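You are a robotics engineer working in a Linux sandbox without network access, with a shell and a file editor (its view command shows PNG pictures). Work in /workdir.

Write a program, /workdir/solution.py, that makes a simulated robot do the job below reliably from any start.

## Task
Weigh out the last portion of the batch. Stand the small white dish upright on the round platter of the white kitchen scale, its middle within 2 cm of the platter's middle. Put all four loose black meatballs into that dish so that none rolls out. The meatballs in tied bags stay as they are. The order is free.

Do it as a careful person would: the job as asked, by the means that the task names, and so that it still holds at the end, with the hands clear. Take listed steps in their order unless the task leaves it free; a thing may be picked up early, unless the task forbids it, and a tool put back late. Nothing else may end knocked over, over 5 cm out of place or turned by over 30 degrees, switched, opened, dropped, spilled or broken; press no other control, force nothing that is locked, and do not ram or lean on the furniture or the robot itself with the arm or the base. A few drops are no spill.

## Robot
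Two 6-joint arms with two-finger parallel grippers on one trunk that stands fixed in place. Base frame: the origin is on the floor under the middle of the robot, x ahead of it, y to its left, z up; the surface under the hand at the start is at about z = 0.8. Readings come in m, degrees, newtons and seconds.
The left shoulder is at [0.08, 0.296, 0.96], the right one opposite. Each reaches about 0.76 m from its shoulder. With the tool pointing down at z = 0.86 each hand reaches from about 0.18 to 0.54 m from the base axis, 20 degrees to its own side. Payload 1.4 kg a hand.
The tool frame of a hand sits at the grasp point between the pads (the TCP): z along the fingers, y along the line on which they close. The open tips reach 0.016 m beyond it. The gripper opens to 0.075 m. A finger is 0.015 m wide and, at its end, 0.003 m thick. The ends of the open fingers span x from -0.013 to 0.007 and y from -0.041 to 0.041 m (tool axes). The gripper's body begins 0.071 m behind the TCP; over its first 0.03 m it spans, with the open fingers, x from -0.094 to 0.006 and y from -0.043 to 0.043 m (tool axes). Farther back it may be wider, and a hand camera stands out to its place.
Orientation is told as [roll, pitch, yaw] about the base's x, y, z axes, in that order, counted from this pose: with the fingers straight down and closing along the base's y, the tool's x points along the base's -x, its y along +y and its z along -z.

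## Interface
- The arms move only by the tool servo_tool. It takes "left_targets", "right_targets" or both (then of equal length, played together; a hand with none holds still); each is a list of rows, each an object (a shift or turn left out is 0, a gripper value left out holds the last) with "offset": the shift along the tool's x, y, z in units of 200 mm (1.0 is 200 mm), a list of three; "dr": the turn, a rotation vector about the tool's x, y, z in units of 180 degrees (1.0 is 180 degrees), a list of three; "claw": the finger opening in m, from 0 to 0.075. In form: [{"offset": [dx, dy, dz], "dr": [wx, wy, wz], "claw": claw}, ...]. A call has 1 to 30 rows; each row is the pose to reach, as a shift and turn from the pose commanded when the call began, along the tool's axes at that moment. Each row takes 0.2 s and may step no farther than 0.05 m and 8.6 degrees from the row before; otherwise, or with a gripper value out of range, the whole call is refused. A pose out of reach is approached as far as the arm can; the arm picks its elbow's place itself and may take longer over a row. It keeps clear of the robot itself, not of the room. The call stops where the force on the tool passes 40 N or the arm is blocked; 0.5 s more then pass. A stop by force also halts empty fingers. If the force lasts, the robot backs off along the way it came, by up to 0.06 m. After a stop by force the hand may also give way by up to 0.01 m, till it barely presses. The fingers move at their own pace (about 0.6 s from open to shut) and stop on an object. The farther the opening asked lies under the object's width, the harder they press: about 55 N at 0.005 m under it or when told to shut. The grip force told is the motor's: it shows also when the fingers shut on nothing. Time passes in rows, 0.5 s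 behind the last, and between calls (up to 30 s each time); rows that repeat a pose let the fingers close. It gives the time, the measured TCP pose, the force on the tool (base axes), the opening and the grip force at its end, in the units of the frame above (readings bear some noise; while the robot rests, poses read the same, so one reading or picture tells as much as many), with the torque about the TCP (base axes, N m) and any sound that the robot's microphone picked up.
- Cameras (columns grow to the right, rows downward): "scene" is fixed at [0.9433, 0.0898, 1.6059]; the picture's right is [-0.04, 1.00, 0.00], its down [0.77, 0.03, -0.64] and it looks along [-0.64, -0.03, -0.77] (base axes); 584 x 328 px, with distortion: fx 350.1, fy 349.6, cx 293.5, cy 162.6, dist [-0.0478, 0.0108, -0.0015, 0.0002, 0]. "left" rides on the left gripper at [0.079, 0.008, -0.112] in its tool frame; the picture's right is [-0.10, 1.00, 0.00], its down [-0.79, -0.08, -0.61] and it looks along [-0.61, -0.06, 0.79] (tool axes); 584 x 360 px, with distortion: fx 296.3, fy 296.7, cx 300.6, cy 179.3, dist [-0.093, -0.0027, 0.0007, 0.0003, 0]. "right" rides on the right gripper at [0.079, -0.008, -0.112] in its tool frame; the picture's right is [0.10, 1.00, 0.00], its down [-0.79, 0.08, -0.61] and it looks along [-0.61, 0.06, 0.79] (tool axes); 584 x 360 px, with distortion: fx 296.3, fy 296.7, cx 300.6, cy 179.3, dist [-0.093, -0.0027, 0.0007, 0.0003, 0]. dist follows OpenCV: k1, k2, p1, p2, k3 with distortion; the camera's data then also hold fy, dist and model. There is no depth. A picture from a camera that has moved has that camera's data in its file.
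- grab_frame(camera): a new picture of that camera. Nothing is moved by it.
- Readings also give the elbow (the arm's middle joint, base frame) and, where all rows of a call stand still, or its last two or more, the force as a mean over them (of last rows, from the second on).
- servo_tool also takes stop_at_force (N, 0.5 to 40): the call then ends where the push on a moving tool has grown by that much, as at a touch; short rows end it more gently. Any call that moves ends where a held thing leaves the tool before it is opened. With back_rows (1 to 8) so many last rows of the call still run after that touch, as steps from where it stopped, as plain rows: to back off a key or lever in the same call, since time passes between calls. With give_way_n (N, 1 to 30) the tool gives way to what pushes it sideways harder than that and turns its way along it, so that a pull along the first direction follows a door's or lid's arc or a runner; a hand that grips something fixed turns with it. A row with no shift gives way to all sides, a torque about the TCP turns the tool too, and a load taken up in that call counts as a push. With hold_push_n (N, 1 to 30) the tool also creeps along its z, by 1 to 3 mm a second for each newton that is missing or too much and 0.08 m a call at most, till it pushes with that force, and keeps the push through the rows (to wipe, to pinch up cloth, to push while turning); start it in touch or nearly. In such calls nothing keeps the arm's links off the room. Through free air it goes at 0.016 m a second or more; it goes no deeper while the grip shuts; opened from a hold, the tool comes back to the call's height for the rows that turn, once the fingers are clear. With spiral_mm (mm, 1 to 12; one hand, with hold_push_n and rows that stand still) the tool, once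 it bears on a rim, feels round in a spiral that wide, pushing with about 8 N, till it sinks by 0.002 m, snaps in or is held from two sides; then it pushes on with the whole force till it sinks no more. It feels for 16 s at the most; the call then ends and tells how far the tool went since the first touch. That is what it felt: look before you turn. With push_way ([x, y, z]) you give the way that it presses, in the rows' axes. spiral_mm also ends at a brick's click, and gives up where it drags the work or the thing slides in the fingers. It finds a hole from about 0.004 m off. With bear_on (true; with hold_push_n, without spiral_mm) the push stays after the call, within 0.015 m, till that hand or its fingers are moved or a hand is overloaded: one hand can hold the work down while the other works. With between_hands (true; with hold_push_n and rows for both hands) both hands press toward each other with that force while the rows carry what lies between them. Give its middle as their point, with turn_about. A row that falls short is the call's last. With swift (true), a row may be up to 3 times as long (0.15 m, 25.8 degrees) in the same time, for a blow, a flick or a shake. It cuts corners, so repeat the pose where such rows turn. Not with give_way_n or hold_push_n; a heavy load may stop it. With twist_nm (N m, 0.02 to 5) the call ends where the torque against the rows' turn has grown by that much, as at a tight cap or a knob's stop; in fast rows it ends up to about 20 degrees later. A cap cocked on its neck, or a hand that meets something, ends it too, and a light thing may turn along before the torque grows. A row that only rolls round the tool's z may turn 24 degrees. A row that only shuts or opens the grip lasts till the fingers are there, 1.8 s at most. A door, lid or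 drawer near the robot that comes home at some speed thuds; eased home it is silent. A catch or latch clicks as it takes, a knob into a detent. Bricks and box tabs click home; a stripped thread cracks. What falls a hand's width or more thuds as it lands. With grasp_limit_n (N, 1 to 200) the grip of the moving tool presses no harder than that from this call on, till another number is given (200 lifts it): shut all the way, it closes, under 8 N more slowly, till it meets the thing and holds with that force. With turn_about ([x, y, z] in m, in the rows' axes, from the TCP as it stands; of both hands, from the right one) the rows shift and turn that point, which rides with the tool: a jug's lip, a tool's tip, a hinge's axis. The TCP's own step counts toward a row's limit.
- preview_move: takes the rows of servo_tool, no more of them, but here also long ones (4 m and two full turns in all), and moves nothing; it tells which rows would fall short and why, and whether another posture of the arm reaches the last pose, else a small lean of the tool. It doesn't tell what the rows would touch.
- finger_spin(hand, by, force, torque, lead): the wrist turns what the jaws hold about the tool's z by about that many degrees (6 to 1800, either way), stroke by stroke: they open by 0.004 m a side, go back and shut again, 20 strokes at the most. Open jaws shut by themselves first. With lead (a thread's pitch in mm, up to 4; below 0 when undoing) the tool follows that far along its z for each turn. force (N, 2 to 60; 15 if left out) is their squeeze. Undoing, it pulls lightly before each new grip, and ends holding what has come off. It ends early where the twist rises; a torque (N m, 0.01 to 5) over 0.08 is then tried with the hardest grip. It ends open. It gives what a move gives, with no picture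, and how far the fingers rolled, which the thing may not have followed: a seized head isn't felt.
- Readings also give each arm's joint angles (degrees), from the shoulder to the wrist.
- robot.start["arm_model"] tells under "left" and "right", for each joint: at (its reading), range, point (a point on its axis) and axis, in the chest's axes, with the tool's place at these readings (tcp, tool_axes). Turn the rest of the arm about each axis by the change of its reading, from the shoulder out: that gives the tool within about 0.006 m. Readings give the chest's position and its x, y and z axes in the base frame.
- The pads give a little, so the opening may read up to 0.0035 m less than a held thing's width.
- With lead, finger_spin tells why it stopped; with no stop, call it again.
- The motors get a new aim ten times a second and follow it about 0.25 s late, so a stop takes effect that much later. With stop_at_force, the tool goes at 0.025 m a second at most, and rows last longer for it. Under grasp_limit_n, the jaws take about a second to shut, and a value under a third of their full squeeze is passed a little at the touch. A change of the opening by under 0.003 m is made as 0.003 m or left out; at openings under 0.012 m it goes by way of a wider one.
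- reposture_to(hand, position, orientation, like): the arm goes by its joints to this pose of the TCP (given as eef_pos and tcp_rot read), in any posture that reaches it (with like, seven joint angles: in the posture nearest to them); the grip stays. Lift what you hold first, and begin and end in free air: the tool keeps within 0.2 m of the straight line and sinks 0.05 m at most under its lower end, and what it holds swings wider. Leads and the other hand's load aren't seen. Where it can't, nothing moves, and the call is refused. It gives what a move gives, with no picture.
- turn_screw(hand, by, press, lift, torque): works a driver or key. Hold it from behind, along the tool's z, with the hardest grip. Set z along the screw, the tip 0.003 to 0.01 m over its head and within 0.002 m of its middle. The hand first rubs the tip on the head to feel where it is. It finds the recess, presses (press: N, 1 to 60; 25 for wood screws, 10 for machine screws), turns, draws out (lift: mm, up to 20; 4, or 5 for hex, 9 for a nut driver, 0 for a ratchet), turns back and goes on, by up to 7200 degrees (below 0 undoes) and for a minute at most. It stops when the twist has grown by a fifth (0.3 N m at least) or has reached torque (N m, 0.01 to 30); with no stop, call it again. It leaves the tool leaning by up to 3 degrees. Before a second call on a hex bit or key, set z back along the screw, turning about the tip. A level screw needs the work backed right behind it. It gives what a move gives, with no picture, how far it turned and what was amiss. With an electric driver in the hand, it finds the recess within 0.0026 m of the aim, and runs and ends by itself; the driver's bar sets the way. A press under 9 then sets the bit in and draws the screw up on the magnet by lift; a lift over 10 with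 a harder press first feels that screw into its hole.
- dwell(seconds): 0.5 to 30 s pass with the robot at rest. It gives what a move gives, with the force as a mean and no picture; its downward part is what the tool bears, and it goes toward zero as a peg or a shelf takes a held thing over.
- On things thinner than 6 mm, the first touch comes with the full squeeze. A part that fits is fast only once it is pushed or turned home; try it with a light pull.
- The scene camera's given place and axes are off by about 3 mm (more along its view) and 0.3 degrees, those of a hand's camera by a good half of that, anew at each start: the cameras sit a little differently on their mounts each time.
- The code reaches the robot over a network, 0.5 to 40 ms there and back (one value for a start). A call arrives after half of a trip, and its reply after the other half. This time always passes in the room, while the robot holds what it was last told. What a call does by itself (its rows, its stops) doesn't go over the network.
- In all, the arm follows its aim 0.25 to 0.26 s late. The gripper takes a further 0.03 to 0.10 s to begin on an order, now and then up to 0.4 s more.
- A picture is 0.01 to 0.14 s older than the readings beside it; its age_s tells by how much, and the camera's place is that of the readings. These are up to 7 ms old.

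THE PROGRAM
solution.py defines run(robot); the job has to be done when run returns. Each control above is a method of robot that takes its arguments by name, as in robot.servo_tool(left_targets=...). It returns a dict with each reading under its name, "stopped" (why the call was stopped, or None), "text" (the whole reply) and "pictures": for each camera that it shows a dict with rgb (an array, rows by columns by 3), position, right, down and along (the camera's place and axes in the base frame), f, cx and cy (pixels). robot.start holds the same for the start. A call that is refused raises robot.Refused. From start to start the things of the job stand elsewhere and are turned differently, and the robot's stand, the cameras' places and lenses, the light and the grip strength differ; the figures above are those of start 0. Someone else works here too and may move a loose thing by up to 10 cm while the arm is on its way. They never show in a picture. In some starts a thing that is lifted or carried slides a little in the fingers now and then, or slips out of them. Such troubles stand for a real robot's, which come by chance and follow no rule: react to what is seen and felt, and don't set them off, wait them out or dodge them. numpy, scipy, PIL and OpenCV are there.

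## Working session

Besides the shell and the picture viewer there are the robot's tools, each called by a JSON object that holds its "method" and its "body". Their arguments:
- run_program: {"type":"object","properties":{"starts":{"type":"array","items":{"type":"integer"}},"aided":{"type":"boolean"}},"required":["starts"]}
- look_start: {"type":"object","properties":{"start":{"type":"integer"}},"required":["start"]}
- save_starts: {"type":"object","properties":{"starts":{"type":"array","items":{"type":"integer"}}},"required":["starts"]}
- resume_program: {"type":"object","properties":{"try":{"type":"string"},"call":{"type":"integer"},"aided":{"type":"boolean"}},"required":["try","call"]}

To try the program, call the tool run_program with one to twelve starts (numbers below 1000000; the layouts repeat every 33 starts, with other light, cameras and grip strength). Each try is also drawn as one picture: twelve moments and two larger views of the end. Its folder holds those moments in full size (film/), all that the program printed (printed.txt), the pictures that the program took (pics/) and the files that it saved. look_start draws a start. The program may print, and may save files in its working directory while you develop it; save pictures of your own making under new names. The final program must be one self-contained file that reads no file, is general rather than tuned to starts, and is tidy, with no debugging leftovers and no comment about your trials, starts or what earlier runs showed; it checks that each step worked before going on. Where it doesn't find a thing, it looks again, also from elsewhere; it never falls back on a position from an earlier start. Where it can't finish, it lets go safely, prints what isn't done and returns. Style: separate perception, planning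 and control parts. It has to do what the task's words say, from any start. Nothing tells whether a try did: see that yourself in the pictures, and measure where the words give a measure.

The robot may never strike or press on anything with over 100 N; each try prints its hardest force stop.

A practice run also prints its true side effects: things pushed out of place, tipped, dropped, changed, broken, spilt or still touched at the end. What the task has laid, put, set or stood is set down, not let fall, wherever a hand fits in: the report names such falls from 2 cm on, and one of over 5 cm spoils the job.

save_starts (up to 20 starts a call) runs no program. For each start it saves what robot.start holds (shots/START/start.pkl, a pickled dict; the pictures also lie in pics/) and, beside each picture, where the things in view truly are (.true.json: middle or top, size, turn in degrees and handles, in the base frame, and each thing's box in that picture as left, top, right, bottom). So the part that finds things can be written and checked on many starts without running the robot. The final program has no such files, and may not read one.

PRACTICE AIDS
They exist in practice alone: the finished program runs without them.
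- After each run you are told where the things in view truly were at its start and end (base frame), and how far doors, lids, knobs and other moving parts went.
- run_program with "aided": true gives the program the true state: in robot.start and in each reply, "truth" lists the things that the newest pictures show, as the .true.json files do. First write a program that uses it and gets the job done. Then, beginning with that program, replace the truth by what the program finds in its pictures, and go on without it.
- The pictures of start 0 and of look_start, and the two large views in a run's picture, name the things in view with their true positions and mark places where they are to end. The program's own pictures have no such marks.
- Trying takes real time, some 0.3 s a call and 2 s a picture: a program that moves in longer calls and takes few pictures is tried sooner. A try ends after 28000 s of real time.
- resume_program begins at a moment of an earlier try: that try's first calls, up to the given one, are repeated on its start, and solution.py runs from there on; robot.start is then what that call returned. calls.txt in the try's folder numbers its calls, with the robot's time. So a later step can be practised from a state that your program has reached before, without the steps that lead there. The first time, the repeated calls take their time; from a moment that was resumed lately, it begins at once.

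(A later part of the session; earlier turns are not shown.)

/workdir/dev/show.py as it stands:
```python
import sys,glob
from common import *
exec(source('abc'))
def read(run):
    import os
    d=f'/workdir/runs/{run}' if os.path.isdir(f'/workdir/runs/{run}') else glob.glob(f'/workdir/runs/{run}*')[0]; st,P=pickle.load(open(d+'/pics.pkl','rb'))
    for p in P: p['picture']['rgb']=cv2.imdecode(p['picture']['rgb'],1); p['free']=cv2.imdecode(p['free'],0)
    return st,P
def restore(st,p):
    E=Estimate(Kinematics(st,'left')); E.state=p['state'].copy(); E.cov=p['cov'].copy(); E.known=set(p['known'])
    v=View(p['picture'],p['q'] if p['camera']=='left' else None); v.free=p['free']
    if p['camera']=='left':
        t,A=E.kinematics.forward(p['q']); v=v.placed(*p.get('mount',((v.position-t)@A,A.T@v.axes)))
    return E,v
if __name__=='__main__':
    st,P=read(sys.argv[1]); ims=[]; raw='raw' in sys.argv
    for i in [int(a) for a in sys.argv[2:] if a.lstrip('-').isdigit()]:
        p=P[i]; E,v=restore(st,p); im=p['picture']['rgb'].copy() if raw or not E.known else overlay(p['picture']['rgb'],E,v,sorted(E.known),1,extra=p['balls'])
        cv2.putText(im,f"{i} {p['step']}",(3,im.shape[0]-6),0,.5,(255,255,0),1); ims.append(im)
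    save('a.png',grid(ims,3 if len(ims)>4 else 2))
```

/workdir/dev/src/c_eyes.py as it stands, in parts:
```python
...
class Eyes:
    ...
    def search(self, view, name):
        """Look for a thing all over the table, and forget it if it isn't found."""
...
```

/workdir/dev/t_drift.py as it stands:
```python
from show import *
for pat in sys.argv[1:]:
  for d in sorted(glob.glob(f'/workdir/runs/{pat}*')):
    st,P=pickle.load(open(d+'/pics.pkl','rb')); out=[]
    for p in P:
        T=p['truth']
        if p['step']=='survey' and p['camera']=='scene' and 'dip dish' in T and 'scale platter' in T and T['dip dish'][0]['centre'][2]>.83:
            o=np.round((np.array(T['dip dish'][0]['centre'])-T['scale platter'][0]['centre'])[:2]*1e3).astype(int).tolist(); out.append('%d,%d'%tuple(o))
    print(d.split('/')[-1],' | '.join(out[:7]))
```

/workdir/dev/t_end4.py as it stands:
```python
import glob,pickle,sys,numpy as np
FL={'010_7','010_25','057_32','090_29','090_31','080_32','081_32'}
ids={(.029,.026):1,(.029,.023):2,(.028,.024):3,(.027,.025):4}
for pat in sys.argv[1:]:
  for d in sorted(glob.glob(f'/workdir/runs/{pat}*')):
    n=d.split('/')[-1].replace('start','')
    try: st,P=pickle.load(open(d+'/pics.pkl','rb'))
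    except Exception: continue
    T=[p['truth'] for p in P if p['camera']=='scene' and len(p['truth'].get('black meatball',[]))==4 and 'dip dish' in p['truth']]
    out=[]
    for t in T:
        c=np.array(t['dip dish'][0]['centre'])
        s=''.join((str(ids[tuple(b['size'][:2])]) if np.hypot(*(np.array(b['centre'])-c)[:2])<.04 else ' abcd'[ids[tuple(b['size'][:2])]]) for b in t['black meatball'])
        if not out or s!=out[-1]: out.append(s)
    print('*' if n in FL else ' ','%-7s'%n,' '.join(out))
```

{"method": "run_program", "body": {"starts": [22,23,24,25,26,27,28,29,30,31,32], "aided": true}}

```text
start 22: the program ran to its end; ended at 328 s after 249 calls; force stops 0; side effects: meatball broken; picture: runs/100_start22/film.png
truly, at the start (base frame, m): dip dish middle [0.351, 0.189, 0.815], turned 18.0 degrees; scale platter middle [0.465, -0.08, 0.834], turned -90.0 degrees; black meatball middle [0.546, 0.17, 0.814], turned -14.0 degrees; black meatball middle [0.575, 0.115, 0.814], turned -173.0 degrees; black meatball middle [0.539, 0.229, 0.814], turned 145.0 degrees; black meatball middle [0.588, 0.226, 0.815], turned -56.0 degrees; light key middle [0.349, -0.136, 0.828], slid to -0.0 (shut 0.0, open 0.001); tare key middle [0.349, -0.114, 0.828], slid to -0.0 (shut 0.0, open 0.001); power key middle [0.349, -0.092, 0.828], slid to -0.0 (shut 0.0, open 0.001); kitchen scale middle [0.43, -0.08, 0.816], turned -90.0 degrees; tied meatball bag middle [0.662, -0.267, 0.839], turned -90.0 degrees; zip bag of flour middle [0.543, -0.53, 0.828], turned -76.0 degrees; zip bag of flour middle [0.551, -0.536, 0.82], turned -83.0 degrees; zip bag of flour middle [0.559, -0.542, 0.812], turned -93.0 degrees; pack of plastic bags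 middle [0.669, -0.413, 0.811], turned -92.0 degrees; zip bag of flour middle [0.567, -0.546, 0.804], turned -86.0 degrees
truly, at the end (base frame, m): dip dish middle [0.468, -0.08, 0.853], turned -67.0 degrees; scale platter middle [0.465, -0.08, 0.834], turned -90.0 degrees; black meatball middle [0.463, -0.1, 0.86], turned -106.0 degrees; black meatball middle [0.488, -0.088, 0.859], turned -133.0 degrees; black meatball middle [0.473, -0.059, 0.859], turned 30.0 degrees; black meatball middle [0.45, -0.077, 0.859], turned -41.0 degrees; power key middle [0.349, -0.092, 0.828], slid to -0.0 (shut 0.0, open 0.001); light key middle [0.349, -0.136, 0.828], slid to -0.0 (shut 0.0, open 0.001); kitchen scale middle [0.43, -0.08, 0.816], turned -90.0 degrees; tare key middle [0.349, -0.114, 0.828], slid to -0.0 (shut 0.0, open 0.001); zip bag of flour middle [0.543, -0.53, 0.828], turned -76.0 degrees; zip bag of flour middle [0.551, -0.536, 0.82], turned -83.0 degrees; steel tray middle [0.659, 0.18, 0.824], turned -93.0 degrees; zip bag of flour middle [0.559, -0.542, 0.812], turned -93.0 degrees; zip bag of flour middle [0.567, -0.546, 0.804], turned -86.0 degrees; pack of plastic bags middle [0.669, -0.413, 0.811], turned -92.0 degrees
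truly, parts that move: light key slides from 0 (shut) to 1 (open) mm: -0 at the start, -0 to -0 on the way, -0 at the end; tare key slides from 0 (shut) to 1 (open) mm: -0 at the start, -0 to -0 on the way, -0 at the end; power key slides from 0 (shut) to 1 (open) mm: -0 at the start, -0 to -0 on the way, -0 at the end
Setback: the meatball has not come up with the fingers.
Done: the dish stands on the platter with all the meatballs.

start 23: the program ran to its end; ended at 289 s after 217 calls; force stops 0; side effects: none; picture: runs/100_start23/film.png
truly, at the start (base frame, m): dip dish middle [0.334, 0.161, 0.815], turned 60.0 degrees; scale platter middle [0.465, -0.08, 0.834], turned -90.0 degrees; black meatball middle [0.546, 0.17, 0.814], turned -14.0 degrees; black meatball middle [0.575, 0.115, 0.814], turned -173.0 degrees; black meatball middle [0.539, 0.229, 0.814], turned 145.0 degrees; black meatball middle [0.588, 0.226, 0.815], turned -56.0 degrees; light key middle [0.349, -0.136, 0.828], slid to -0.0 (shut 0.0, open 0.001); tare key middle [0.349, -0.114, 0.828], slid to -0.0 (shut 0.0, open 0.001); power key middle [0.349, -0.092, 0.828], slid to -0.0 (shut 0.0, open 0.001); kitchen scale middle [0.43, -0.08, 0.816], turned -90.0 degrees; tied meatball bag middle [0.662, -0.267, 0.839], turned -90.0 degrees; zip bag of flour middle [0.543, -0.53, 0.828], turned -76.0 degrees; zip bag of flour middle [0.551, -0.536, 0.82], turned -83.0 degrees; zip bag of flour middle [0.559, -0.542, 0.812], turned -93.0 degrees; pack of plastic bags middle [0.669, -0.413, 0.811], turned -92.0 degrees; zip bag of flour middle [0.567, -0.546, 0.804], turned -86.0 degrees
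truly, at the end (base frame, m): dip dish middle [0.47, -0.084, 0.853], turned 105.0 degrees; scale platter middle [0.465, -0.08, 0.834], turned -90.0 degrees; black meatball middle [0.484, -0.097, 0.859], turned -13.0 degrees; black meatball middle [0.458, -0.098, 0.857], turned -173.0 degrees; black meatball middle [0.453, -0.071, 0.859], turned 76.0 degrees; black meatball middle [0.479, -0.071, 0.858], turned -140.0 degrees; light key middle [0.349, -0.136, 0.828], slid to -0.0 (shut 0.0, open 0.001); power key middle [0.349, -0.092, 0.828], slid to -0.0 (shut 0.0, open 0.001); kitchen scale middle [0.43, -0.08, 0.816], turned -90.0 degrees; tare key middle [0.349, -0.114, 0.828], slid to -0.0 (shut 0.0, open 0.001); zip bag of flour middle [0.543, -0.53, 0.828], turned -76.0 degrees; zip bag of flour middle [0.551, -0.536, 0.82], turned -83.0 degrees; zip bag of flour middle [0.559, -0.542, 0.812], turned -93.0 degrees; steel tray middle [0.659, 0.18, 0.824], turned -93.0 degrees; zip bag of flour middle [0.567, -0.546, 0.804], turned -86.0 degrees; pack of plastic bags middle [0.669, -0.413, 0.811], turned -92.0 degrees
truly, parts that move: light key slides from 0 (shut) to 1 (open) mm: -0 at the start, -0 to -0 on the way, -0 at the end; tare key slides from 0 (shut) to 1 (open) mm: -0 at the start, -0 to -0 on the way, -0 at the end; power key slides from 0 (shut) to 1 (open) mm: -0 at the start, -0 to -0 on the way, -0 at the end
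Done: the dish stands on the platter with all the meatballs.

start 24: the program ran to its end; ended at 280 s after 217 calls; force stops 0; side effects: none; picture: runs/100_start24/film.png
truly, at the start (base frame, m): dip dish middle [0.353, 0.19, 0.815], turned 47.0 degrees; scale platter middle [0.465, -0.08, 0.834], turned -90.0 degrees; black meatball middle [0.546, 0.17, 0.814], turned -14.0 degrees; black meatball middle [0.575, 0.115, 0.814], turned -173.0 degrees; black meatball middle [0.539, 0.229, 0.814], turned 145.0 degrees; black meatball middle [0.588, 0.226, 0.815], turned -56.0 degrees; light key middle [0.349, -0.136, 0.828], slid to -0.0 (shut 0.0, open 0.001); tare key middle [0.349, -0.114, 0.828], slid to -0.0 (shut 0.0, open 0.001); power key middle [0.349, -0.092, 0.828], slid to -0.0 (shut 0.0, open 0.001); kitchen scale middle [0.43, -0.08, 0.816], turned -90.0 degrees; tied meatball bag middle [0.662, -0.267, 0.839], turned -90.0 degrees; zip bag of flour middle [0.543, -0.53, 0.828], turned -76.0 degrees; zip bag of flour middle [0.551, -0.536, 0.82], turned -83.0 degrees; zip bag of flour middle [0.559, -0.542, 0.812], turned -93.0 degrees; pack of plastic bags middle [0.669, -0.413, 0.811], turned -92.0 degrees; zip bag of flour middle [0.567, -0.546, 0.804], turned -86.0 degrees
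truly, at the end (base frame, m): dip dish middle [0.468, -0.081, 0.853], turned -44.0 degrees; scale platter middle [0.465, -0.08, 0.834], turned -90.0 degrees; black meatball middle [0.481, -0.096, 0.859], turned -35.0 degrees; black meatball middle [0.457, -0.067, 0.857], turned -145.0 degrees; black meatball middle [0.453, -0.095, 0.859], turned 176.0 degrees; black meatball middle [0.483, -0.07, 0.859], turned -27.0 degrees; power key middle [0.349, -0.092, 0.828], slid to -0.0 (shut 0.0, open 0.001); kitchen scale middle [0.43, -0.08, 0.816], turned -90.0 degrees; light key middle [0.349, -0.136, 0.828], slid to -0.0 (shut 0.0, open 0.001); tare key middle [0.349, -0.114, 0.828], slid to -0.0 (shut 0.0, open 0.001); zip bag of flour middle [0.543, -0.53, 0.828], turned -76.0 degrees; zip bag of flour middle [0.551, -0.536, 0.82], turned -83.0 degrees; zip bag of flour middle [0.559, -0.542, 0.812], turned -93.0 degrees; steel tray middle [0.659, 0.18, 0.824], turned -93.0 degrees; zip bag of flour middle [0.567, -0.546, 0.804], turned -86.0 degrees; pack of plastic bags middle [0.669, -0.413, 0.811], turned -92.0 degrees
truly, parts that move: light key slides from 0 (shut) to 1 (open) mm: -0 at the start, -0 to -0 on the way, -0 at the end; tare key slides from 0 (shut) to 1 (open) mm: -0 at the start, -0 to -0 on the way, -0 at the end; power key slides from 0 (shut) to 1 (open) mm: -0 at the start, -0 to -0 on the way, -0 at the end
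Done: the dish stands on the platter with all the meatballs.

start 25: the program ran to its end; ended at 270 s after 187 calls; force stops 0; side effects: none; picture: runs/100_start25/film.png
truly, at the start (base frame, m): dip dish middle [0.471, 0.198, 0.815], turned -85.0 degrees; scale platter middle [0.565, -0.08, 0.834], turned -90.0 degrees; black meatball middle [0.646, 0.17, 0.814], turned -14.0 degrees; black meatball middle [0.675, 0.115, 0.814], turned -173.0 degrees; black meatball middle [0.639, 0.229, 0.814], turned 145.0 degrees; black meatball middle [0.688, 0.226, 0.815], turned -56.0 degrees; light key middle [0.449, -0.136, 0.828], slid to -0.0 (shut 0.0, open 0.001); tare key middle [0.449, -0.114, 0.828], slid to -0.0 (shut 0.0, open 0.001); power key middle [0.449, -0.092, 0.828], slid to -0.0 (shut 0.0, open 0.001); kitchen scale middle [0.53, -0.08, 0.816], turned -90.0 degrees; zip bag of flour middle [0.643, -0.53, 0.828], turned -76.0 degrees; zip bag of flour middle [0.651, -0.536, 0.82], turned -83.0 degrees; zip bag of flour middle [0.659, -0.542, 0.812], turned -93.0 degrees; zip bag of flour middle [0.667, -0.546, 0.804], turned -86.0 degrees; tied meatball bag middle [0.762, -0.267, 0.839], turned -90.0 degrees; pack of plastic bags middle [0.769, -0.413, 0.811], turned -92.0 degrees
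truly, at the end (base frame, m): dip dish middle [0.558, -0.081, 0.853], turned 163.0 degrees; scale platter middle [0.565, -0.08, 0.834], turned -90.0 degrees; black meatball middle [0.542, -0.093, 0.86], turned 1.0 degrees; black meatball middle [0.568, -0.099, 0.86], turned -160.0 degrees; black meatball middle [0.57, -0.073, 0.858], turned 146.0 degrees; black meatball middle [0.545, -0.066, 0.859], turned -108.0 degrees; power key middle [0.449, -0.092, 0.828], slid to -0.0 (shut 0.0, open 0.001); tare key middle [0.449, -0.114, 0.828], slid to -0.0 (shut 0.0, open 0.001); kitchen scale middle [0.53, -0.08, 0.816], turned -90.0 degrees; light key middle [0.449, -0.136, 0.828], slid to -0.0 (shut 0.0, open 0.001); zip bag of flour middle [0.643, -0.53, 0.828], turned -76.0 degrees; zip bag of flour middle [0.651, -0.536, 0.82], turned -83.0 degrees
truly, parts that move: light key slides from 0 (shut) to 1 (open) mm: -0 at the start, -0 to -0 on the way, -0 at the end; tare key slides from 0 (shut) to 1 (open) mm: -0 at the start, -0 to -0 on the way, -0 at the end; power key slides from 0 (shut) to 1 (open) mm: -0 at the start, -0 to -0 on the way, -0 at the end
Done: the dish stands on the platter with all the meatballs.

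start 26: the program ran to its end; ended at 266 s after 204 calls; force stops 0; side effects: none; picture: runs/100_start26/film.png
truly, at the start (base frame, m): dip dish middle [0.275, 0.204, 0.815], turned 10.0 degrees; scale platter middle [0.465, -0.03, 0.834], turned -90.0 degrees; black meatball middle [0.546, 0.22, 0.814], turned -14.0 degrees; black meatball middle [0.575, 0.165, 0.814], turned -173.0 degrees; black meatball middle [0.539, 0.279, 0.814], turned 145.0 degrees; black meatball middle [0.588, 0.276, 0.815], turned -56.0 degrees; light key middle [0.349, -0.086, 0.828], slid to -0.0 (shut 0.0, open 0.001); zip bag of flour middle [0.543, -0.48, 0.828], turned -76.0 degrees; tare key middle [0.349, -0.064, 0.828], slid to -0.0 (shut 0.0, open 0.001); zip bag of flour middle [0.551, -0.486, 0.82], turned -83.0 degrees; zip bag of flour middle [0.559, -0.492, 0.812], turned -93.0 degrees; power key middle [0.349, -0.042, 0.828], slid to -0.0 (shut 0.0, open 0.001); zip bag of flour middle [0.567, -0.496, 0.804], turned -86.0 degrees; kitchen scale middle [0.43, -0.03, 0.816], turned -90.0 degrees; tied meatball bag middle [0.662, -0.217, 0.839], turned -90.0 degrees; pack of plastic bags middle [0.669, -0.363, 0.811], turned -92.0 degrees
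truly, at the end (base frame, m): dip dish middle [0.464, -0.032, 0.853], turned 26.0 degrees; scale platter middle [0.465, -0.031, 0.834], turned -90.0 degrees; black meatball middle [0.459, -0.051, 0.86], turned -112.0 degrees; black meatball middle [0.484, -0.04, 0.859], turned -111.0 degrees; black meatball middle [0.477, -0.015, 0.858], turned 164.0 degrees; black meatball middle [0.448, -0.025, 0.859], turned -38.0 degrees; power key middle [0.349, -0.042, 0.828], slid to -0.0 (shut 0.0, open 0.001); kitchen scale middle [0.43, -0.03, 0.816], turned -90.0 degrees; tare key middle [0.349, -0.064, 0.828], slid to -0.0 (shut 0.0, open 0.001); light key middle [0.349, -0.086, 0.828], slid to -0.0 (shut 0.0, open 0.001); zip bag of flour middle [0.543, -0.48, 0.828], turned -76.0 degrees; zip bag of flour middle [0.551, -0.486, 0.82], turned -83.0 degrees; zip bag of flour middle [0.559, -0.492, 0.812], turned -93.0 degrees; steel tray middle [0.659, 0.23, 0.824], turned -93.0 degrees; zip bag of flour middle [0.567, -0.496, 0.804], turned -86.0 degrees; pack of plastic bags middle [0.669, -0.363, 0.811], turned -92.0 degrees
truly, parts that move: light key slides from 0 (shut) to 1 (open) mm: -0 at the start, -0 to -0 on the way, -0 at the end; tare key slides from 0 (shut) to 1 (open) mm: -0 at the start, -0 to -0 on the way, -0 at the end; power key slides from 0 (shut) to 1 (open) mm: -0 at the start, -0 to -0 on the way, -0 at the end
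Done: the dish stands on the platter with all the meatballs.

start 27: the program ran to its end; ended at 282 s after 212 calls; force stops 0; side effects: none; picture: runs/100_start27/film.png
truly, at the start (base frame, m): dip dish middle [0.334, 0.098, 0.815], turned -27.0 degrees; scale platter middle [0.465, -0.08, 0.834], turned -90.0 degrees; black meatball middle [0.546, 0.17, 0.814], turned -14.0 degrees; black meatball middle [0.575, 0.115, 0.814], turned -173.0 degrees; black meatball middle [0.539, 0.229, 0.814], turned 145.0 degrees; black meatball middle [0.588, 0.226, 0.815], turned -56.0 degrees; power key middle [0.349, -0.092, 0.828], slid to -0.0 (shut 0.0, open 0.001); tare key middle [0.349, -0.114, 0.828], slid to -0.0 (shut 0.0, open 0.001); light key middle [0.349, -0.136, 0.828], slid to -0.0 (shut 0.0, open 0.001); kitchen scale middle [0.43, -0.08, 0.816], turned -90.0 degrees; steel tray middle [0.659, 0.18, 0.825], turned -93.0 degrees
truly, at the end (base frame, m): dip dish middle [0.466, -0.08, 0.853], turned 33.0 degrees; scale platter middle [0.465, -0.08, 0.834], turned -90.0 degrees; black meatball middle [0.455, -0.097, 0.86], turned -124.0 degrees; black meatball middle [0.481, -0.094, 0.86], turned -139.0 degrees; black meatball middle [0.481, -0.069, 0.86], turned 34.0 degrees; black meatball middle [0.452, -0.07, 0.859], turned -51.0 degrees; power key middle [0.349, -0.092, 0.828], slid to -0.0 (shut 0.0, open 0.001); kitchen scale middle [0.43, -0.08, 0.816], turned -90.0 degrees; light key middle [0.349, -0.136, 0.828], slid to -0.0 (shut 0.0, open 0.001); tare key middle [0.349, -0.114, 0.828], slid to -0.0 (shut 0.0, open 0.001); zip bag of flour middle [0.543, -0.53, 0.828], turned -76.0 degrees; zip bag of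 flour middle [0.551, -0.536, 0.82], turned -83.0 degrees; steel tray middle [0.659, 0.18, 0.824], turned -93.0 degrees; zip bag of flour middle [0.559, -0.542, 0.812], turned -93.0 degrees; zip bag of flour middle [0.567, -0.546, 0.804], turned -86.0 degrees; pack of plastic bags middle [0.669, -0.413, 0.811], turned -92.0 degrees
truly, parts that move: power key slides from 0 (shut) to 1 (open) mm: -0 at the start, -0 to -0 on the way, -0 at the end; tare key slides from 0 (shut) to 1 (open) mm: -0 at the start, -0 to -0 on the way, -0 at the end; light key slides from 0 (shut) to 1 (open) mm: -0 at the start, -0 to -0 on the way, -0 at the end
Done: the dish stands on the platter with all the meatballs.

start 28: the program ran to its end; ended at 264 s after 202 calls; force stops 0; side effects: none; picture: runs/100_start28/film.png
truly, at the start (base frame, m): dip dish middle [0.274, 0.129, 0.815], turned -72.0 degrees; scale platter middle [0.465, -0.03, 0.834], turned -90.0 degrees; black meatball middle [0.546, 0.22, 0.814], turned -14.0 degrees; black meatball middle [0.575, 0.165, 0.814], turned -173.0 degrees; black meatball middle [0.539, 0.279, 0.814], turned 145.0 degrees; black meatball middle [0.588, 0.276, 0.815], turned -56.0 degrees; light key middle [0.349, -0.086, 0.828], slid to -0.0 (shut 0.0, open 0.001); zip bag of flour middle [0.543, -0.48, 0.828], turned -76.0 degrees; tare key middle [0.349, -0.064, 0.828], slid to -0.0 (shut 0.0, open 0.001); zip bag of flour middle [0.551, -0.486, 0.82], turned -83.0 degrees; zip bag of flour middle [0.559, -0.492, 0.812], turned -93.0 degrees; power key middle [0.349, -0.042, 0.828], slid to -0.0 (shut 0.0, open 0.001); zip bag of flour middle [0.567, -0.496, 0.804], turned -86.0 degrees;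 kitchen scale middle [0.43, -0.03, 0.816], turned -90.0 degrees; tied meatball bag middle [0.662, -0.217, 0.839], turned -90.0 degrees; pack of plastic bags middle [0.669, -0.363, 0.811], turned -92.0 degrees
truly, at the end (base frame, m): dip dish middle [0.465, -0.031, 0.853], turned -34.0 degrees; scale platter middle [0.465, -0.03, 0.834], turned -90.0 degrees; black meatball middle [0.451, -0.028, 0.859], turned -21.0 degrees; black meatball middle [0.485, -0.035, 0.859], turned -125.0 degrees; black meatball middle [0.475, -0.013, 0.859], turned 33.0 degrees; black meatball middle [0.462, -0.053, 0.859], turned -141.0 degrees; power key middle [0.349, -0.042, 0.828], slid to -0.0 (shut 0.0, open 0.001); kitchen scale middle [0.43, -0.03, 0.816], turned -90.0 degrees; tare key middle [0.349, -0.064, 0.828], slid to -0.0 (shut 0.0, open 0.001); light key middle [0.349, -0.086, 0.828], slid to -0.0 (shut 0.0, open 0.001); zip bag of flour middle [0.543, -0.48, 0.828], turned -76.0 degrees; zip bag of flour middle [0.551, -0.486, 0.82], turned -83.0 degrees; zip bag of flour middle [0.559, -0.492, 0.812], turned -93.0 degrees; zip bag of flour middle [0.567, -0.496, 0.804], turned -86.0 degrees; steel tray middle [0.659, 0.23, 0.824], turned -93.0 degrees; pack of plastic bags middle [0.669, -0.363, 0.811], turned -92.0 degrees
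truly, parts that move: light key slides from 0 (shut) to 1 (open) mm: -0 at the start, -0 to -0 on the way, -0 at the end; tare key slides from 0 (shut) to 1 (open) mm: -0 at the start, -0 to -0 on the way, -0 at the end; power key slides from 0 (shut) to 1 (open) mm: -0 at the start, -0 to -0 on the way, -0 at the end
Done: the dish stands on the platter with all the meatballs.

start 29: the program ran to its end; ended at 261 s after 199 calls; force stops 0; side effects: none; picture: runs/100_start29/film.png
truly, at the start (base frame, m): dip dish middle [0.346, 0.226, 0.815], turned -121.0 degrees; scale platter middle [0.465, -0.08, 0.834], turned -90.0 degrees; black meatball middle [0.546, 0.17, 0.814], turned -14.0 degrees; black meatball middle [0.575, 0.115, 0.814], turned -173.0 degrees; black meatball middle [0.539, 0.229, 0.814], turned 145.0 degrees; black meatball middle [0.588, 0.226, 0.815], turned -56.0 degrees; light key middle [0.349, -0.136, 0.828], slid to -0.0 (shut 0.0, open 0.001); tare key middle [0.349, -0.114, 0.828], slid to -0.0 (shut 0.0, open 0.001); power key middle [0.349, -0.092, 0.828], slid to -0.0 (shut 0.0, open 0.001); kitchen scale middle [0.43, -0.08, 0.816], turned -90.0 degrees; tied meatball bag middle [0.662, -0.267, 0.839], turned -90.0 degrees; zip bag of flour middle [0.543, -0.53, 0.828], turned -76.0 degrees; zip bag of flour middle [0.551, -0.536, 0.82], turned -83.0 degrees; zip bag of flour middle [0.559, -0.542, 0.812], turned -93.0 degrees; pack of plastic bags middle [0.669, -0.413, 0.811], turned -92.0 degrees; zip bag of flour middle [0.567, -0.546, 0.804], turned -86.0 degrees
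truly, at the end (base frame, m): dip dish middle [0.461, -0.09, 0.853], turned 165.0 degrees; scale platter middle [0.465, -0.08, 0.834], turned -90.0 degrees; black meatball middle [0.447, -0.104, 0.86], turned 35.0 degrees; black meatball middle [0.474, -0.1, 0.859], turned -137.0 degrees; black meatball middle [0.471, -0.07, 0.859], turned 179.0 degrees; black meatball middle [0.443, -0.077, 0.86], turned -121.0 degrees; power key middle [0.349, -0.092, 0.828], slid to -0.0 (shut 0.0, open 0.001); kitchen scale middle [0.43, -0.08, 0.816], turned -90.0 degrees; tare key middle [0.349, -0.114, 0.828], slid to -0.0 (shut 0.0, open 0.001); light key middle [0.349, -0.136, 0.828], slid to -0.0 (shut 0.0, open 0.001); zip bag of flour middle [0.543, -0.53, 0.828], turned -76.0 degrees; steel tray middle [0.659, 0.18, 0.824], turned -93.0 degrees; zip bag of flour middle [0.551, -0.536, 0.82], turned -83.0 degrees; zip bag of flour middle [0.559, -0.542, 0.812], turned -93.0 degrees; zip bag of flour middle [0.567, -0.546, 0.804], turned -86.0 degrees; pack of plastic bags middle [0.669, -0.413, 0.811], turned -92.0 degrees
truly, parts that move: light key slides from 0 (shut) to 1 (open) mm: -0 at the start, -0 to -0 on the way, -0 at the end; tare key slides from 0 (shut) to 1 (open) mm: -0 at the start, -0 to -0 on the way, -0 at the end; power key slides from 0 (shut) to 1 (open) mm: -0 at the start, -0 to -0 on the way, -0 at the end
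Done: the dish stands on the platter with all the meatballs.

start 30: the program ran to its end; ended at 261 s after 197 calls; force stops 0; side effects: none; picture: runs/100_start30/film.png
truly, at the start (base frame, m): dip dish middle [0.288, 0.158, 0.815], turned -35.0 degrees; scale platter middle [0.465, -0.03, 0.834], turned -90.0 degrees; black meatball middle [0.546, 0.22, 0.814], turned -14.0 degrees; black meatball middle [0.575, 0.165, 0.814], turned -173.0 degrees; black meatball middle [0.539, 0.279, 0.814], turned 145.0 degrees; black meatball middle [0.588, 0.276, 0.815], turned -56.0 degrees; light key middle [0.349, -0.086, 0.828], slid to -0.0 (shut 0.0, open 0.001); zip bag of flour middle [0.543, -0.48, 0.828], turned -76.0 degrees; tare key middle [0.349, -0.064, 0.828], slid to -0.0 (shut 0.0, open 0.001); zip bag of flour middle [0.551, -0.486, 0.82], turned -83.0 degrees; zip bag of flour middle [0.559, -0.492, 0.812], turned -93.0 degrees; power key middle [0.349, -0.042, 0.828], slid to -0.0 (shut 0.0, open 0.001); zip bag of flour middle [0.567, -0.496, 0.804], turned -86.0 degrees; kitchen scale middle [0.43, -0.03, 0.816], turned -90.0 degrees; tied meatball bag middle [0.662, -0.217, 0.839], turned -90.0 degrees; pack of plastic bags middle [0.669, -0.363, 0.811], turned -92.0 degrees
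truly, at the end (base frame, m): dip dish middle [0.46, -0.031, 0.853], turned -97.0 degrees; scale platter middle [0.465, -0.03, 0.834], turned -90.0 degrees; black meatball middle [0.457, -0.048, 0.86], turned -128.0 degrees; black meatball middle [0.481, -0.035, 0.859], turned -106.0 degrees; black meatball middle [0.47, -0.013, 0.859], turned 36.0 degrees; black meatball middle [0.442, -0.025, 0.859], turned -48.0 degrees; power key middle [0.349, -0.042, 0.828], slid to -0.0 (shut 0.0, open 0.001); kitchen scale middle [0.43, -0.03, 0.816], turned -90.0 degrees; tare key middle [0.349, -0.064, 0.828], slid to -0.0 (shut 0.0, open 0.001); light key middle [0.349, -0.086, 0.828], slid to -0.0 (shut 0.0, open 0.001); zip bag of flour middle [0.543, -0.48, 0.828], turned -76.0 degrees; zip bag of flour middle [0.551, -0.486, 0.82], turned -83.0 degrees; zip bag of flour middle [0.559, -0.492, 0.812], turned -93.0 degrees; zip bag of flour middle [0.567, -0.496, 0.804], turned -86.0 degrees; steel tray middle [0.659, 0.23, 0.824], turned -93.0 degrees; pack of plastic bags middle [0.669, -0.363, 0.811], turned -92.0 degrees
truly, parts that move: light key slides from 0 (shut) to 1 (open) mm: -0 at the start, -0 to -0 on the way, -0 at the end; tare key slides from 0 (shut) to 1 (open) mm: -0 at the start, -0 to -0 on the way, -0 at the end; power key slides from 0 (shut) to 1 (open) mm: -0 at the start, -0 to -0 on the way, -0 at the end
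Done: the dish stands on the platter with all the meatballs.

start 31: the program ran to its end; ended at 282 s after 215 calls; force stops 0; side effects: none; picture: runs/100_start31/film.png
truly, at the start (base frame, m): dip dish middle [0.38, 0.209, 0.815], turned 11.0 degrees; scale platter middle [0.465, -0.08, 0.834], turned -90.0 degrees; black meatball middle [0.546, 0.17, 0.814], turned -14.0 degrees; black meatball middle [0.575, 0.115, 0.814], turned -173.0 degrees; black meatball middle [0.539, 0.229, 0.814], turned 145.0 degrees; black meatball middle [0.588, 0.226, 0.815], turned -56.0 degrees; light key middle [0.349, -0.136, 0.828], slid to -0.0 (shut 0.0, open 0.001); tare key middle [0.349, -0.114, 0.828], slid to -0.0 (shut 0.0, open 0.001); power key middle [0.349, -0.092, 0.828], slid to -0.0 (shut 0.0, open 0.001); kitchen scale middle [0.43, -0.08, 0.816], turned -90.0 degrees; zip bag of flour middle [0.543, -0.53, 0.828], turned -76.0 degrees; tied meatball bag middle [0.662, -0.267, 0.839], turned -90.0 degrees; zip bag of flour middle [0.551, -0.536, 0.82], turned -83.0 degrees; zip bag of flour middle [0.559, -0.542, 0.812], turned -93.0 degrees; pack of plastic bags middle [0.669, -0.413, 0.811], turned -92.0 degrees; zip bag of flour middle [0.567, -0.546, 0.804], turned -86.0 degrees
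truly, at the end (base frame, m): dip dish middle [0.464, -0.082, 0.853], turned -92.0 degrees; scale platter middle [0.465, -0.08, 0.834], turned -90.0 degrees; black meatball middle [0.445, -0.082, 0.86], turned 9.0 degrees; black meatball middle [0.468, -0.095, 0.859], turned -133.0 degrees; black meatball middle [0.483, -0.073, 0.859], turned 169.0 degrees; black meatball middle [0.459, -0.06, 0.86], turned -128.0 degrees; power key middle [0.349, -0.092, 0.828], slid to -0.0 (shut 0.0, open 0.001); light key middle [0.349, -0.136, 0.828], slid to -0.0 (shut 0.0, open 0.001); kitchen scale middle [0.43, -0.08, 0.816], turned -90.0 degrees; tare key middle [0.349, -0.114, 0.828], slid to -0.0 (shut 0.0, open 0.001); zip bag of flour middle [0.543, -0.53, 0.828], turned -76.0 degrees; zip bag of flour middle [0.551, -0.536, 0.82], turned -83.0 degrees; zip bag of flour middle [0.559, -0.542, 0.812], turned -93.0 degrees; steel tray middle [0.659, 0.18, 0.824], turned -93.0 degrees; zip bag of flour middle [0.567, -0.546, 0.804], turned -86.0 degrees; pack of plastic bags middle [0.669, -0.413, 0.811], turned -92.0 degrees
truly, parts that move: light key slides from 0 (shut) to 1 (open) mm: -0 at the start, -0 to -0 on the way, -0 at the end; tare key slides from 0 (shut) to 1 (open) mm: -0 at the start, -0 to -0 on the way, -0 at the end; power key slides from 0 (shut) to 1 (open) mm: -0 at the start, -0 to -0 on the way, -0 at the end
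Done: the dish stands on the platter with all the meatballs.

start 32: the program ran to its end; ended at 286 s after 219 calls; force stops 0; side effects: none; picture: runs/100_start32/film.png
truly, at the start (base frame, m): dip dish middle [0.344, 0.16, 0.815], turned 142.0 degrees; scale platter middle [0.465, -0.08, 0.834], turned -90.0 degrees; black meatball middle [0.546, 0.17, 0.814], turned -14.0 degrees; black meatball middle [0.575, 0.115, 0.814], turned -173.0 degrees; black meatball middle [0.539, 0.229, 0.814], turned 145.0 degrees; black meatball middle [0.588, 0.226, 0.815], turned -56.0 degrees; light key middle [0.349, -0.136, 0.828], slid to -0.0 (shut 0.0, open 0.001); tare key middle [0.349, -0.114, 0.828], slid to -0.0 (shut 0.0, open 0.001); power key middle [0.349, -0.092, 0.828], slid to -0.0 (shut 0.0, open 0.001); kitchen scale middle [0.43, -0.08, 0.816], turned -90.0 degrees; tied meatball bag middle [0.662, -0.267, 0.839], turned -90.0 degrees; zip bag of flour middle [0.543, -0.53, 0.828], turned -76.0 degrees; zip bag of flour middle [0.551, -0.536, 0.82], turned -83.0 degrees; zip bag of flour middle [0.559, -0.542, 0.812], turned -93.0 degrees; pack of plastic bags middle [0.669, -0.413, 0.811], turned -92.0 degrees; zip bag of flour middle [0.567, -0.546, 0.804], turned -86.0 degrees
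truly, at the end (base frame, m): dip dish middle [0.467, -0.085, 0.853], turned 54.0 degrees; scale platter middle [0.465, -0.08, 0.834], turned -90.0 degrees; black meatball middle [0.455, -0.099, 0.859], turned -139.0 degrees; black meatball middle [0.483, -0.098, 0.859], turned -140.0 degrees; black meatball middle [0.48, -0.072, 0.859], turned 170.0 degrees; black meatball middle [0.454, -0.07, 0.859], turned -79.0 degrees; power key middle [0.349, -0.092, 0.828], slid to -0.0 (shut 0.0, open 0.001); kitchen scale middle [0.43, -0.08, 0.816], turned -90.0 degrees; light key middle [0.349, -0.136, 0.828], slid to -0.0 (shut 0.0, open 0.001); tare key middle [0.349, -0.114, 0.828], slid to -0.0 (shut 0.0, open 0.001); zip bag of flour middle [0.543, -0.53, 0.828], turned -76.0 degrees; zip bag of flour middle [0.551, -0.536, 0.82], turned -83.0 degrees; steel tray middle [0.659, 0.18, 0.824], turned -93.0 degrees; zip bag of flour middle [0.559, -0.542, 0.812], turned -93.0 degrees; zip bag of flour middle [0.567, -0.546, 0.804], turned -86.0 degrees; pack of plastic bags middle [0.669, -0.413, 0.811], turned -92.0 degrees
truly, parts that move: light key slides from 0 (shut) to 1 (open) mm: -0 at the start, -0 to -0 on the way, -0 at the end; tare key slides from 0 (shut) to 1 (open) mm: -0 at the start, -0 to -0 on the way, -0 at the end; power key slides from 0 (shut) to 1 (open) mm: -0 at the start, -0 to -0 on the way, -0 at the end
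Done: the dish stands on the platter with all the meatballs.
```

```bash
cd /workdir/dev; python3 t_end4.py 100_; python3 t_drift.py 100_; grep -n SETBACK ../runs/100_*/dbg.txt; L=$(grep -n SETBACK ../runs/100_start22/dbg.txt | head -1 | cut -d: -f1); sed -n "$((L-48)),$((L+62))p" ../runs/100_start22/dbg.txt | cut -c1-175
```

```text
  100_22  abcd a2cd 12cd 12c4 1234
  100_23  abcd a2cd 12cd 12c4 1234
  100_24  abcd a2cd 12cd 12c4 1234
  100_25  abcd a2cd 12cd 12c4 1234
  100_26  abcd a2cd 12cd 12c4 1234
  100_27  abcd a2cd 12cd 12c4 1234
  100_28  abcd a2cd 12cd 12c4 1234
  100_29  abcd a2cd 12cd 12c4 1234
  100_30  abcd a2cd 12cd 12c4 1234
  100_31  abcd a2cd 12cd 12c4 1234
  100_32  abcd a2cd 12cd 12c4 1234
100_start22 3,0 | 3,0 | 3,0 | 3,0 | 3,0 | 3,0
100_start23 5,-4 | 5,-4 | 5,-4 | 5,-4 | 5,-4
100_start24 2,-2 | 2,-2 | 2,-2 | 2,-2 | 3,-1
100_start25 -5,1 | -5,1 | -5,1 | -7,-2 | -7,-1
100_start26 -1,-1 | -1,-1 | -1,-1 | -1,-1 | -1,-1
100_start27 1,0 | 1,0 | 1,0 | 1,0 | 1,0
100_start28 0,-1 | 0,-1 | 0,-1 | 0,-1 | 0,-1
100_start29 0,-4 | 0,-4 | -2,-8 | -4,-11 | -4,-10
100_start30 -5,0 | -5,0 | -5,-1 | -5,-1 | -5,-1
100_start31 -1,-2 | -1,-2 | -1,-2 | -1,-2 | -1,-2
100_start32 2,-5 | 2,-5 | 2,-5 | 2,-5 | 2,-5
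../runs/100_start22/dbg.txt:88:  82.0 SETBACK the meatball has not come up with the fingers < move_ball take_ball
  34.1 == survey call 25
  37.1   move left [ 356.   162.  1023.2] miss [ 2.1 -1.8 -1.1] F [3.5, -1.3, 2.1] open 0.0207 sq 0.0 sag [-0.2 -0.1 -0.1  0.7 -0.1 -0.3]
  38.6   claw 0.075 -> 0.0749 grip 0.0
  38.6 LOOK #6 scene arm [-0.4 -0.5  0.1] 0.0deg d[2.2, 4.0, -0.1] d0.88 s0.74 t0.89 
  38.6 LOOK #7 left arm [-2.2  0.   1.5] 0.5deg d[0.3, -0.6, 0.2] f0.57 / d0.83 s0.76 t0.83 
  38.6   balls tray [[586, 224, 814], [545, 168, 815], [573, 114, 814], [538, 228, 814]]
  38.6   balls tray [[545, 167, 814], [587, 223, 814], [539, 225, 814], [573, 112, 815]]
  38.6   in dish []
  38.6 == take_ball call 29
  38.6   plan take_ball at [572.9 114.3 814.5] off [-1.2  6.1  6.8] tilt 30 lean 0 open 44 room 6.2 q [ 14.  64.  43.  60.  61. -64.]
  42.2   claw 0.044 -> 0.0441 grip 0.1
  45.2   move left [575.3 157.4 888.3] miss [ 3.3  0.1 -0.2] F [6.1, -0.7, 1.9] open 0.0441 sq 0.0 sag [ 0.  -0.7  1.2 -0.1 -0.1  0.3]
  45.2 LOOK #8 left arm [1.3 1.  1.5] 0.9deg b[-0.5, 0.3, -0.0] b0.84 s0.88 t0.53 / b0.84 s0.87 t0.66 
  45.2   plan take_ball at [572.4 114.6 814.5] off [-1.2  6.1  6.8] tilt 30 lean 0 open 44 room 6.2 q [ 14.  63.  46.  58.  62. -64.]
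  47.5   move left [567.8 156.9 885.4] miss [-2.5  0.3 -1.5] F [-6.7, 1.4, -2.3] open 0.0441 sq 0.0 sag [ 0.   0.  -0.3  0.2 -0.1 -0.1]
  49.6   move left [570.4 137.9 847.5] miss [-3.8  1.7 -3.5] F [0.1, 1.6, 0.2] open 0.0441 sq 0.1 sag [ 0.2 -0.3 -0.4 -0.4  0.4  0.4]
  49.6 LOOK #9 left arm [1.2 0.7 0.3] 0.2deg b[-0.1, -0.3, 0.1] b0.81 s0.78 t0.57 / b0.84 s0.82 t0.58 
  51.5   move left [575.5 123.3 834.8] miss [ 0.7 -1.6  2.2] F [-8.6, 2.8, -0.1] open 0.0441 sq 0.0 sag [ 0.  -0.6  0.8 -0.8  0.3  0.1]
  52.6   move left [575.7 119.2 822.4] miss [ 0.1 -1.2 -2.5] F [-2.3, 1.0, 0.5] open 0.0441 sq 0.0 sag [-0.  -0.1 -0.8  0.7  0.3  0.1]
  52.6   LANDED [-0.  -1.2 -2.6] ang 1.1 F [-2.3, 1.0, 0.5]
  53.6   claw 0.034 -> 0.0339 grip 0.1
  54.9   claw 0.031 -> 0.0308 grip 0.1
  56.1   claw 0.028 -> 0.0281 grip 0.6
  57.1   settled 0.0281 grip 0.4
  58.2   settled 0.0281 grip 0.6
  59.2   settled 0.0281 grip 0.8
  60.2   settled 0.0281 grip 0.5
  61.3   settled 0.0281 grip 0.2
  62.3   settled 0.0281 grip 0.4
  63.3   settled 0.0281 grip 0.4
  64.1   claw 0.033 -> 0.0331 grip 0.0
  65.3   claw 0.031 -> 0.0300 grip 0.0
  66.1   claw 0.027 -> 0.0273 grip 0.8
  67.1   settled 0.0273 grip 1.3
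  68.1   settled 0.0273 grip 1.1
  69.2   settled 0.0273 grip 0.4
  70.2   settled 0.0273 grip 1.1
  71.2   settled 0.0273 grip 1.4
  72.3   settled 0.0273 grip 1.2
  73.3   settled 0.0273 grip 0.3
  74.2   claw 0.032 -> 0.0324 grip 0.1
  75.5   claw 0.030 -> 0.0293 grip 0.0
  76.7   claw 0.027 -> 0.0250 grip 3.2
  77.7   settled 0.0203 grip 17.6
  77.7   PINCHED True 0.0203 dq [ 0.2  0.3 -0.6  0.4  0.5  0.4]
  80.0   move left [575.5 120.1 880.5] miss [0.3 1.3 3.4] F [-1.4, 1.0, -1.6] open 0.0269 sq 0.0 sag [ 0.  -0.3  0.5 -0.5  0.  -0.2]
  81.1   settled 0.0269 grip 0.1
  82.0   claw 0.039 -> 0.0390 grip 0.1
  82.0 SETBACK the meatball has not come up with the fingers < move_ball take_ball
  82.0 == recover call 64
  83.4   move left [573.4 119.  903. ] miss [-2.  -0.1 -0.6] F [7.3, -1.6, 1.6] open 0.0390 sq 0.1 sag [-0.  -0.8  1.5 -1.5  0.  -0.1]
  83.4 == survey call 65
  86.2   move left [ 352.1  160.3 1023.4] miss [-2.3 -1.4  2. ] F [4.4, -0.8, 1.1] open 0.0390 sq 0.0 sag [-0.3  0.2  0.2 -0.4  0.1 -0.4]
  87.3   claw 0.075 -> 0.0749 grip 0.1
  87.3 LOOK #10 scene arm [ 0.1  0.1 -0. ] 0.0deg d[0.4, 0.7, 0.0] d0.90 s0.75 t0.88 
  87.3 LOOK #11 left arm [-2.2  0.3 -1.1] 0.5deg d[0.1, -1.1, 0.1] f0.61 / d0.85 s0.74 t0.76 
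  87.3   balls tray [[586, 224, 814], [544, 168, 814], [573, 114, 814], [537, 228, 814]]
  87.3   balls tray [[545, 167, 814], [587, 224, 814], [539, 226, 815], [575, 111, 814]]
  87.3   in dish []
  87.3 == take_ball call 69
  87.3   plan take_ball at [573.2 113.7 814.5] off [-1.1  6.1  6.8] tilt 30 lean 0 open 44 room 6.2 q [ 14.  64.  43.  59.  61. -64.]
  90.3   claw 0.044 -> 0.0441 grip 0.0
  93.3   move left [572.1 153.5 886.2] miss [ 0.3 -1.6 -1.1] F [5.2, -2.0, 1.4] open 0.0441 sq 0.1 sag [-0.2  0.3 -0.8  0.8 -0.2 -0.2]
  93.3 LOOK #12 left arm [-0.1  1.6  1.4] 0.4deg b[-1.6, 1.3, -0.1] b0.87 s0.87 t0.57 / b0.87 s0.87 t0.65 
  93.3   plan take_ball at [571.6 115.  814.4] off [-2.1  5.5  7.1] tilt 27 lean 0 open 44 room 6.3 q [ 16.  61.  49.  54.  67. -53.]
  95.9   move left [563.8 147.5 885.6] miss [-0.7 -1.2 -0.1] F [6.7, -0.9, 1.0] open 0.0441 sq 0.1 sag [-0.1 -0.4  0.5 -0.4  0.3 -0.2]
  98.1   move left [569.3 133.6 848.5] miss [-1.6  2.  -1.4] F [-7.6, 2.2, -0.6] open 0.0441 sq 0.0 sag [ 0.   0.1 -0.5 -0.1  0.1  0.3]
  98.1 LOOK #13 left arm [ 1.9  1.6 -0.8] 0.3deg d[0.4, -0.2, 0.0] b[0.3, 0.2, -0.0] b0.94 d0.85 s0.84 t0.60 / b0.84 d0.81 s0.84 t0.61 
 100.2   move left [576.2 121.4 834.1] miss [ 3.7 -0.1  1.4] F [-12.8, 3.3, -1.3] open 0.0441 sq 0.1 sag [ 0.1 -0.8  1.5 -0.7  0.1  0.2]
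 101.3   move left [572.2 118.7 821.5] miss [-1.8  1.  -3.2] F [4.1, -0.7, 0.4] open 0.0441 sq 0.1 sag [ 0.1 -0.8  0.7 -0.7  0.1  0.2]
 102.3   move left [572.1 118.2 824.5] miss [-1.9  0.5 -0.2] F [-3.4, 2.0, -0.7] open 0.0441 sq 0.1 sag [ 0.  -0.  -0.5  0.  -0.  -0.1]
 102.3   LANDED [-1.9  0.5 -0.2] ang 1.2 F [-3.4, 2.0, -0.7]
 103.2   claw 0.034 -> 0.0339 grip 0.1
 104.5   claw 0.031 -> 0.0308 grip 0.1
 105.7   claw 0.028 -> 0.0281 grip 0.0
 106.8   settled 0.0281 grip 0.1
 107.7   claw 0.032 -> 0.0320 grip 0.1
 109.0   claw 0.029 -> 0.0289 grip 0.2
 110.2   claw 0.026 -> 0.0257 grip 0.1
 111.3   settled 0.0257 grip 0.0
 112.0   claw 0.030 -> 0.0300 grip 0.0
 113.2   claw 0.027 -> 0.0269 grip 0.0
 114.5   claw 0.024 -> 0.0242 grip 1.0
 115.5   settled 0.0242 grip 1.2
 116.6   settled 0.0242 grip 1.7
 117.6   settled 0.0242 grip 1.0
 118.6   settled 0.0242 grip 1.3
 119.7   settled 0.0242 grip 0.9
 120.7   settled 0.0242 grip 1.7
 120.7   PINCHED True 0.0242 dq [ 0.2  0.4 -0.3  0.1  0.3  0.1]
 122.7   move left [571.2 117.4 877.5] miss [-0.5  0.2  0.4] F [-0.1, 0.6, 0.6] open 0.0242 sq 1.4 sag [-0.1  0.7 -1.9  1.1 -0.1  0. ]
 122.7 == serve_ball call 96
 122.7   spot [18.5 -7.4 30.1] held [-3.6  0.   6.8]
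 122.7   plan serve_ball at [466.9 -81.5 838.6] off [12.7 -4.4 34.2] tilt 30 lean 0 open 33 room 4.9 q [43. 56. 48. 47. 95. 11.]
 129.3   move left [464.1 -78.4 924.8] miss [-0.4  1.  -6. ] F [4.0, -3.5, 0.3] open 0.0242 sq 1.0 sag [ 0.1  0.1 -1.5  1.   0.2  0.2]
 129.3 LOOK #14 left arm [-1.  -2.3 -2. ] 0.7deg d[0.1, -1.7, -0.0] d0.88 
 131.5   move left [473.6 -83.5 900.4] miss [-1.9  0.6  1.8] F [-6.0, 5.6, -1.6] open 0.0242 sq 0.9 sag [-0.   0.4 -1.   0.2  0.   0. ]
 131.5 LOOK #15 left arm [-1.4 -1.   0.2] 0.3deg d[-0.1, -0.2, 0.0] d0.96 
 132.9   move left [480.4 -85.6 887. ] miss [-0.1 -0.4  1.3] F [-5.8, 5.3, -1.4] open 0.0242 sq 0.8 sag [-0.1  0.2 -0.7  0.1 -0.1 -0.1]
 134.0   move left [483.6 -88.  876.3] miss [ 0.6 -1.5 -0.8] F [-5.9, 5.3, -0.3] open 0.0242 sq 0.9 sag [-0.1 -0.4  0.2 -0.2  0.1 -0.1]
 134.0   LANDED [ 0.5 -1.3 -0.9] ang 1.0 F [-5.9, 5.3, -0.3]
 135.0   claw 0.033 -> 0.0331 grip 0.1
 137.3   move left [471.3 -80.  918.6] miss [ 0.7 -0.1 -1.1] F [1.0, -0.6, -1.3] open 0.0331 sq 0.1 sag [-0.1 -1.   1.4 -1.1  0.  -0.2]
 137.3 == survey call 104
 140.3   move left [ 348.8  158.  1025.9] miss [-2.7  1.3  1.9] F [3.5, -2.0, 2.2] open 0.0331 sq 0.1 sag [ 0.   0.8 -0.6 -0.   0.1  0.1]
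 141.8   claw 0.075 -> 0.0745 grip 0.2
 141.8 LOOK #16 scene arm [-0.2  0.6 -0.1] 0.2deg d[-0.1, 2.1, 0.0] d0.76 s0.75 t0.87 
 141.8 LOOK #17 left arm [ 1.1 -0.3  1.7] 0.5deg  s0.85 t0.93 
 141.8   balls tray [[586, 224, 814], [545, 168, 814], [538, 228, 815]]
 141.8   balls tray [[587, 223, 814], [541, 226, 814]]
 141.8   in dish [[18, -10]]
```

```bash
cd /workdir/runs; python3 - <<'P'
import glob,re
for d in sorted(glob.glob('09[89]_*')+glob.glob('100_*')):
    step=None; mx=[]
    for l in open(d+'/dbg.txt'):
        m=re.search(r'== (\w+)',l)
        if m:
            step=m.group(1)
            if step=='take_ball': mx.append(0)
        if step in('take_ball','serve_ball'):
            m=re.search(r'(?:grip|sq) (-?[\d.]+)',l)
            if m: mx[-1]=max(mx[-1],float(m.group(1)))
    print(d,mx)
P
ls 100_start22; cat 100_start22/printed.txt
```

```text
098_start0 [1.5, 1.6, 1.6, 1.9]
098_start1 [1.4, 1.5, 1.8, 2.0]
098_start10 [1.4, 1.3, 1.9, 1.4]
098_start11 [1.8, 2.5, 1.2, 1.7]
098_start2 [1.7, 1.4, 1.8, 1.6]
098_start3 [1.7, 1.4, 1.7, 1.8]
098_start4 [1.6, 1.4, 1.8, 2.5]
098_start5 [2.5, 1.7, 1.9, 1.9]
098_start6 [1.7, 1.4, 1.6, 2.1]
098_start7 [1.5, 1.8, 1.7, 1.8]
098_start8 [1.5, 2.3, 2.0, 1.7, 0.3, 0, 0, 0, 0, 0, 0]
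098_start9 [1.7, 1.9, 1.8, 1.7]
099_start12 [1.8, 1.9, 1.5, 1.6]
099_start13 [2.0, 1.8, 1.7, 2.0]
099_start14 [1.9, 2.1, 1.4, 2.2]
099_start15 [1.4, 1.9, 1.8, 2.3]
099_start16 [1.7, 2.1, 2.0, 1.6]
099_start17 [1.3, 2.0, 1.8, 2.0]
099_start18 [1.4, 1.8, 1.6, 1.7]
099_start19 [2.0, 1.8, 1.8, 2.1]
099_start20 [2.4, 1.5, 2.3, 1.9]
099_start21 [2.2, 1.9, 1.8, 2.1]
099_start8 [1.5, 1.7, 1.6, 1.8]
100_start22 [17.6, 1.7, 1.4, 1.7, 1.7]
100_start23 [1.5, 1.5, 2.5, 1.7]
100_start24 [1.5, 1.8, 1.7, 1.8]
100_start25 [1.6, 1.8, 1.8, 1.9]
100_start26 [1.7, 1.7, 1.6, 2.0]
100_start27 [2.1, 1.5, 1.7, 1.5]
100_start28 [2.6, 1.4, 1.4, 1.8]
100_start29 [2.1, 1.5, 1.5, 1.8]
100_start30 [1.8, 1.6, 1.7, 1.4]
100_start31 [1.9, 1.7, 1.6, 1.6]
100_start32 [2.5, 1.3, 1.7, 1.7]
calls.txt
dbg.txt
film
film.png
pics
pics.pkl
printed.txt
solution.py
Setback: the meatball has not come up with the fingers.
Done: the dish stands on the platter with all the meatballs.
```

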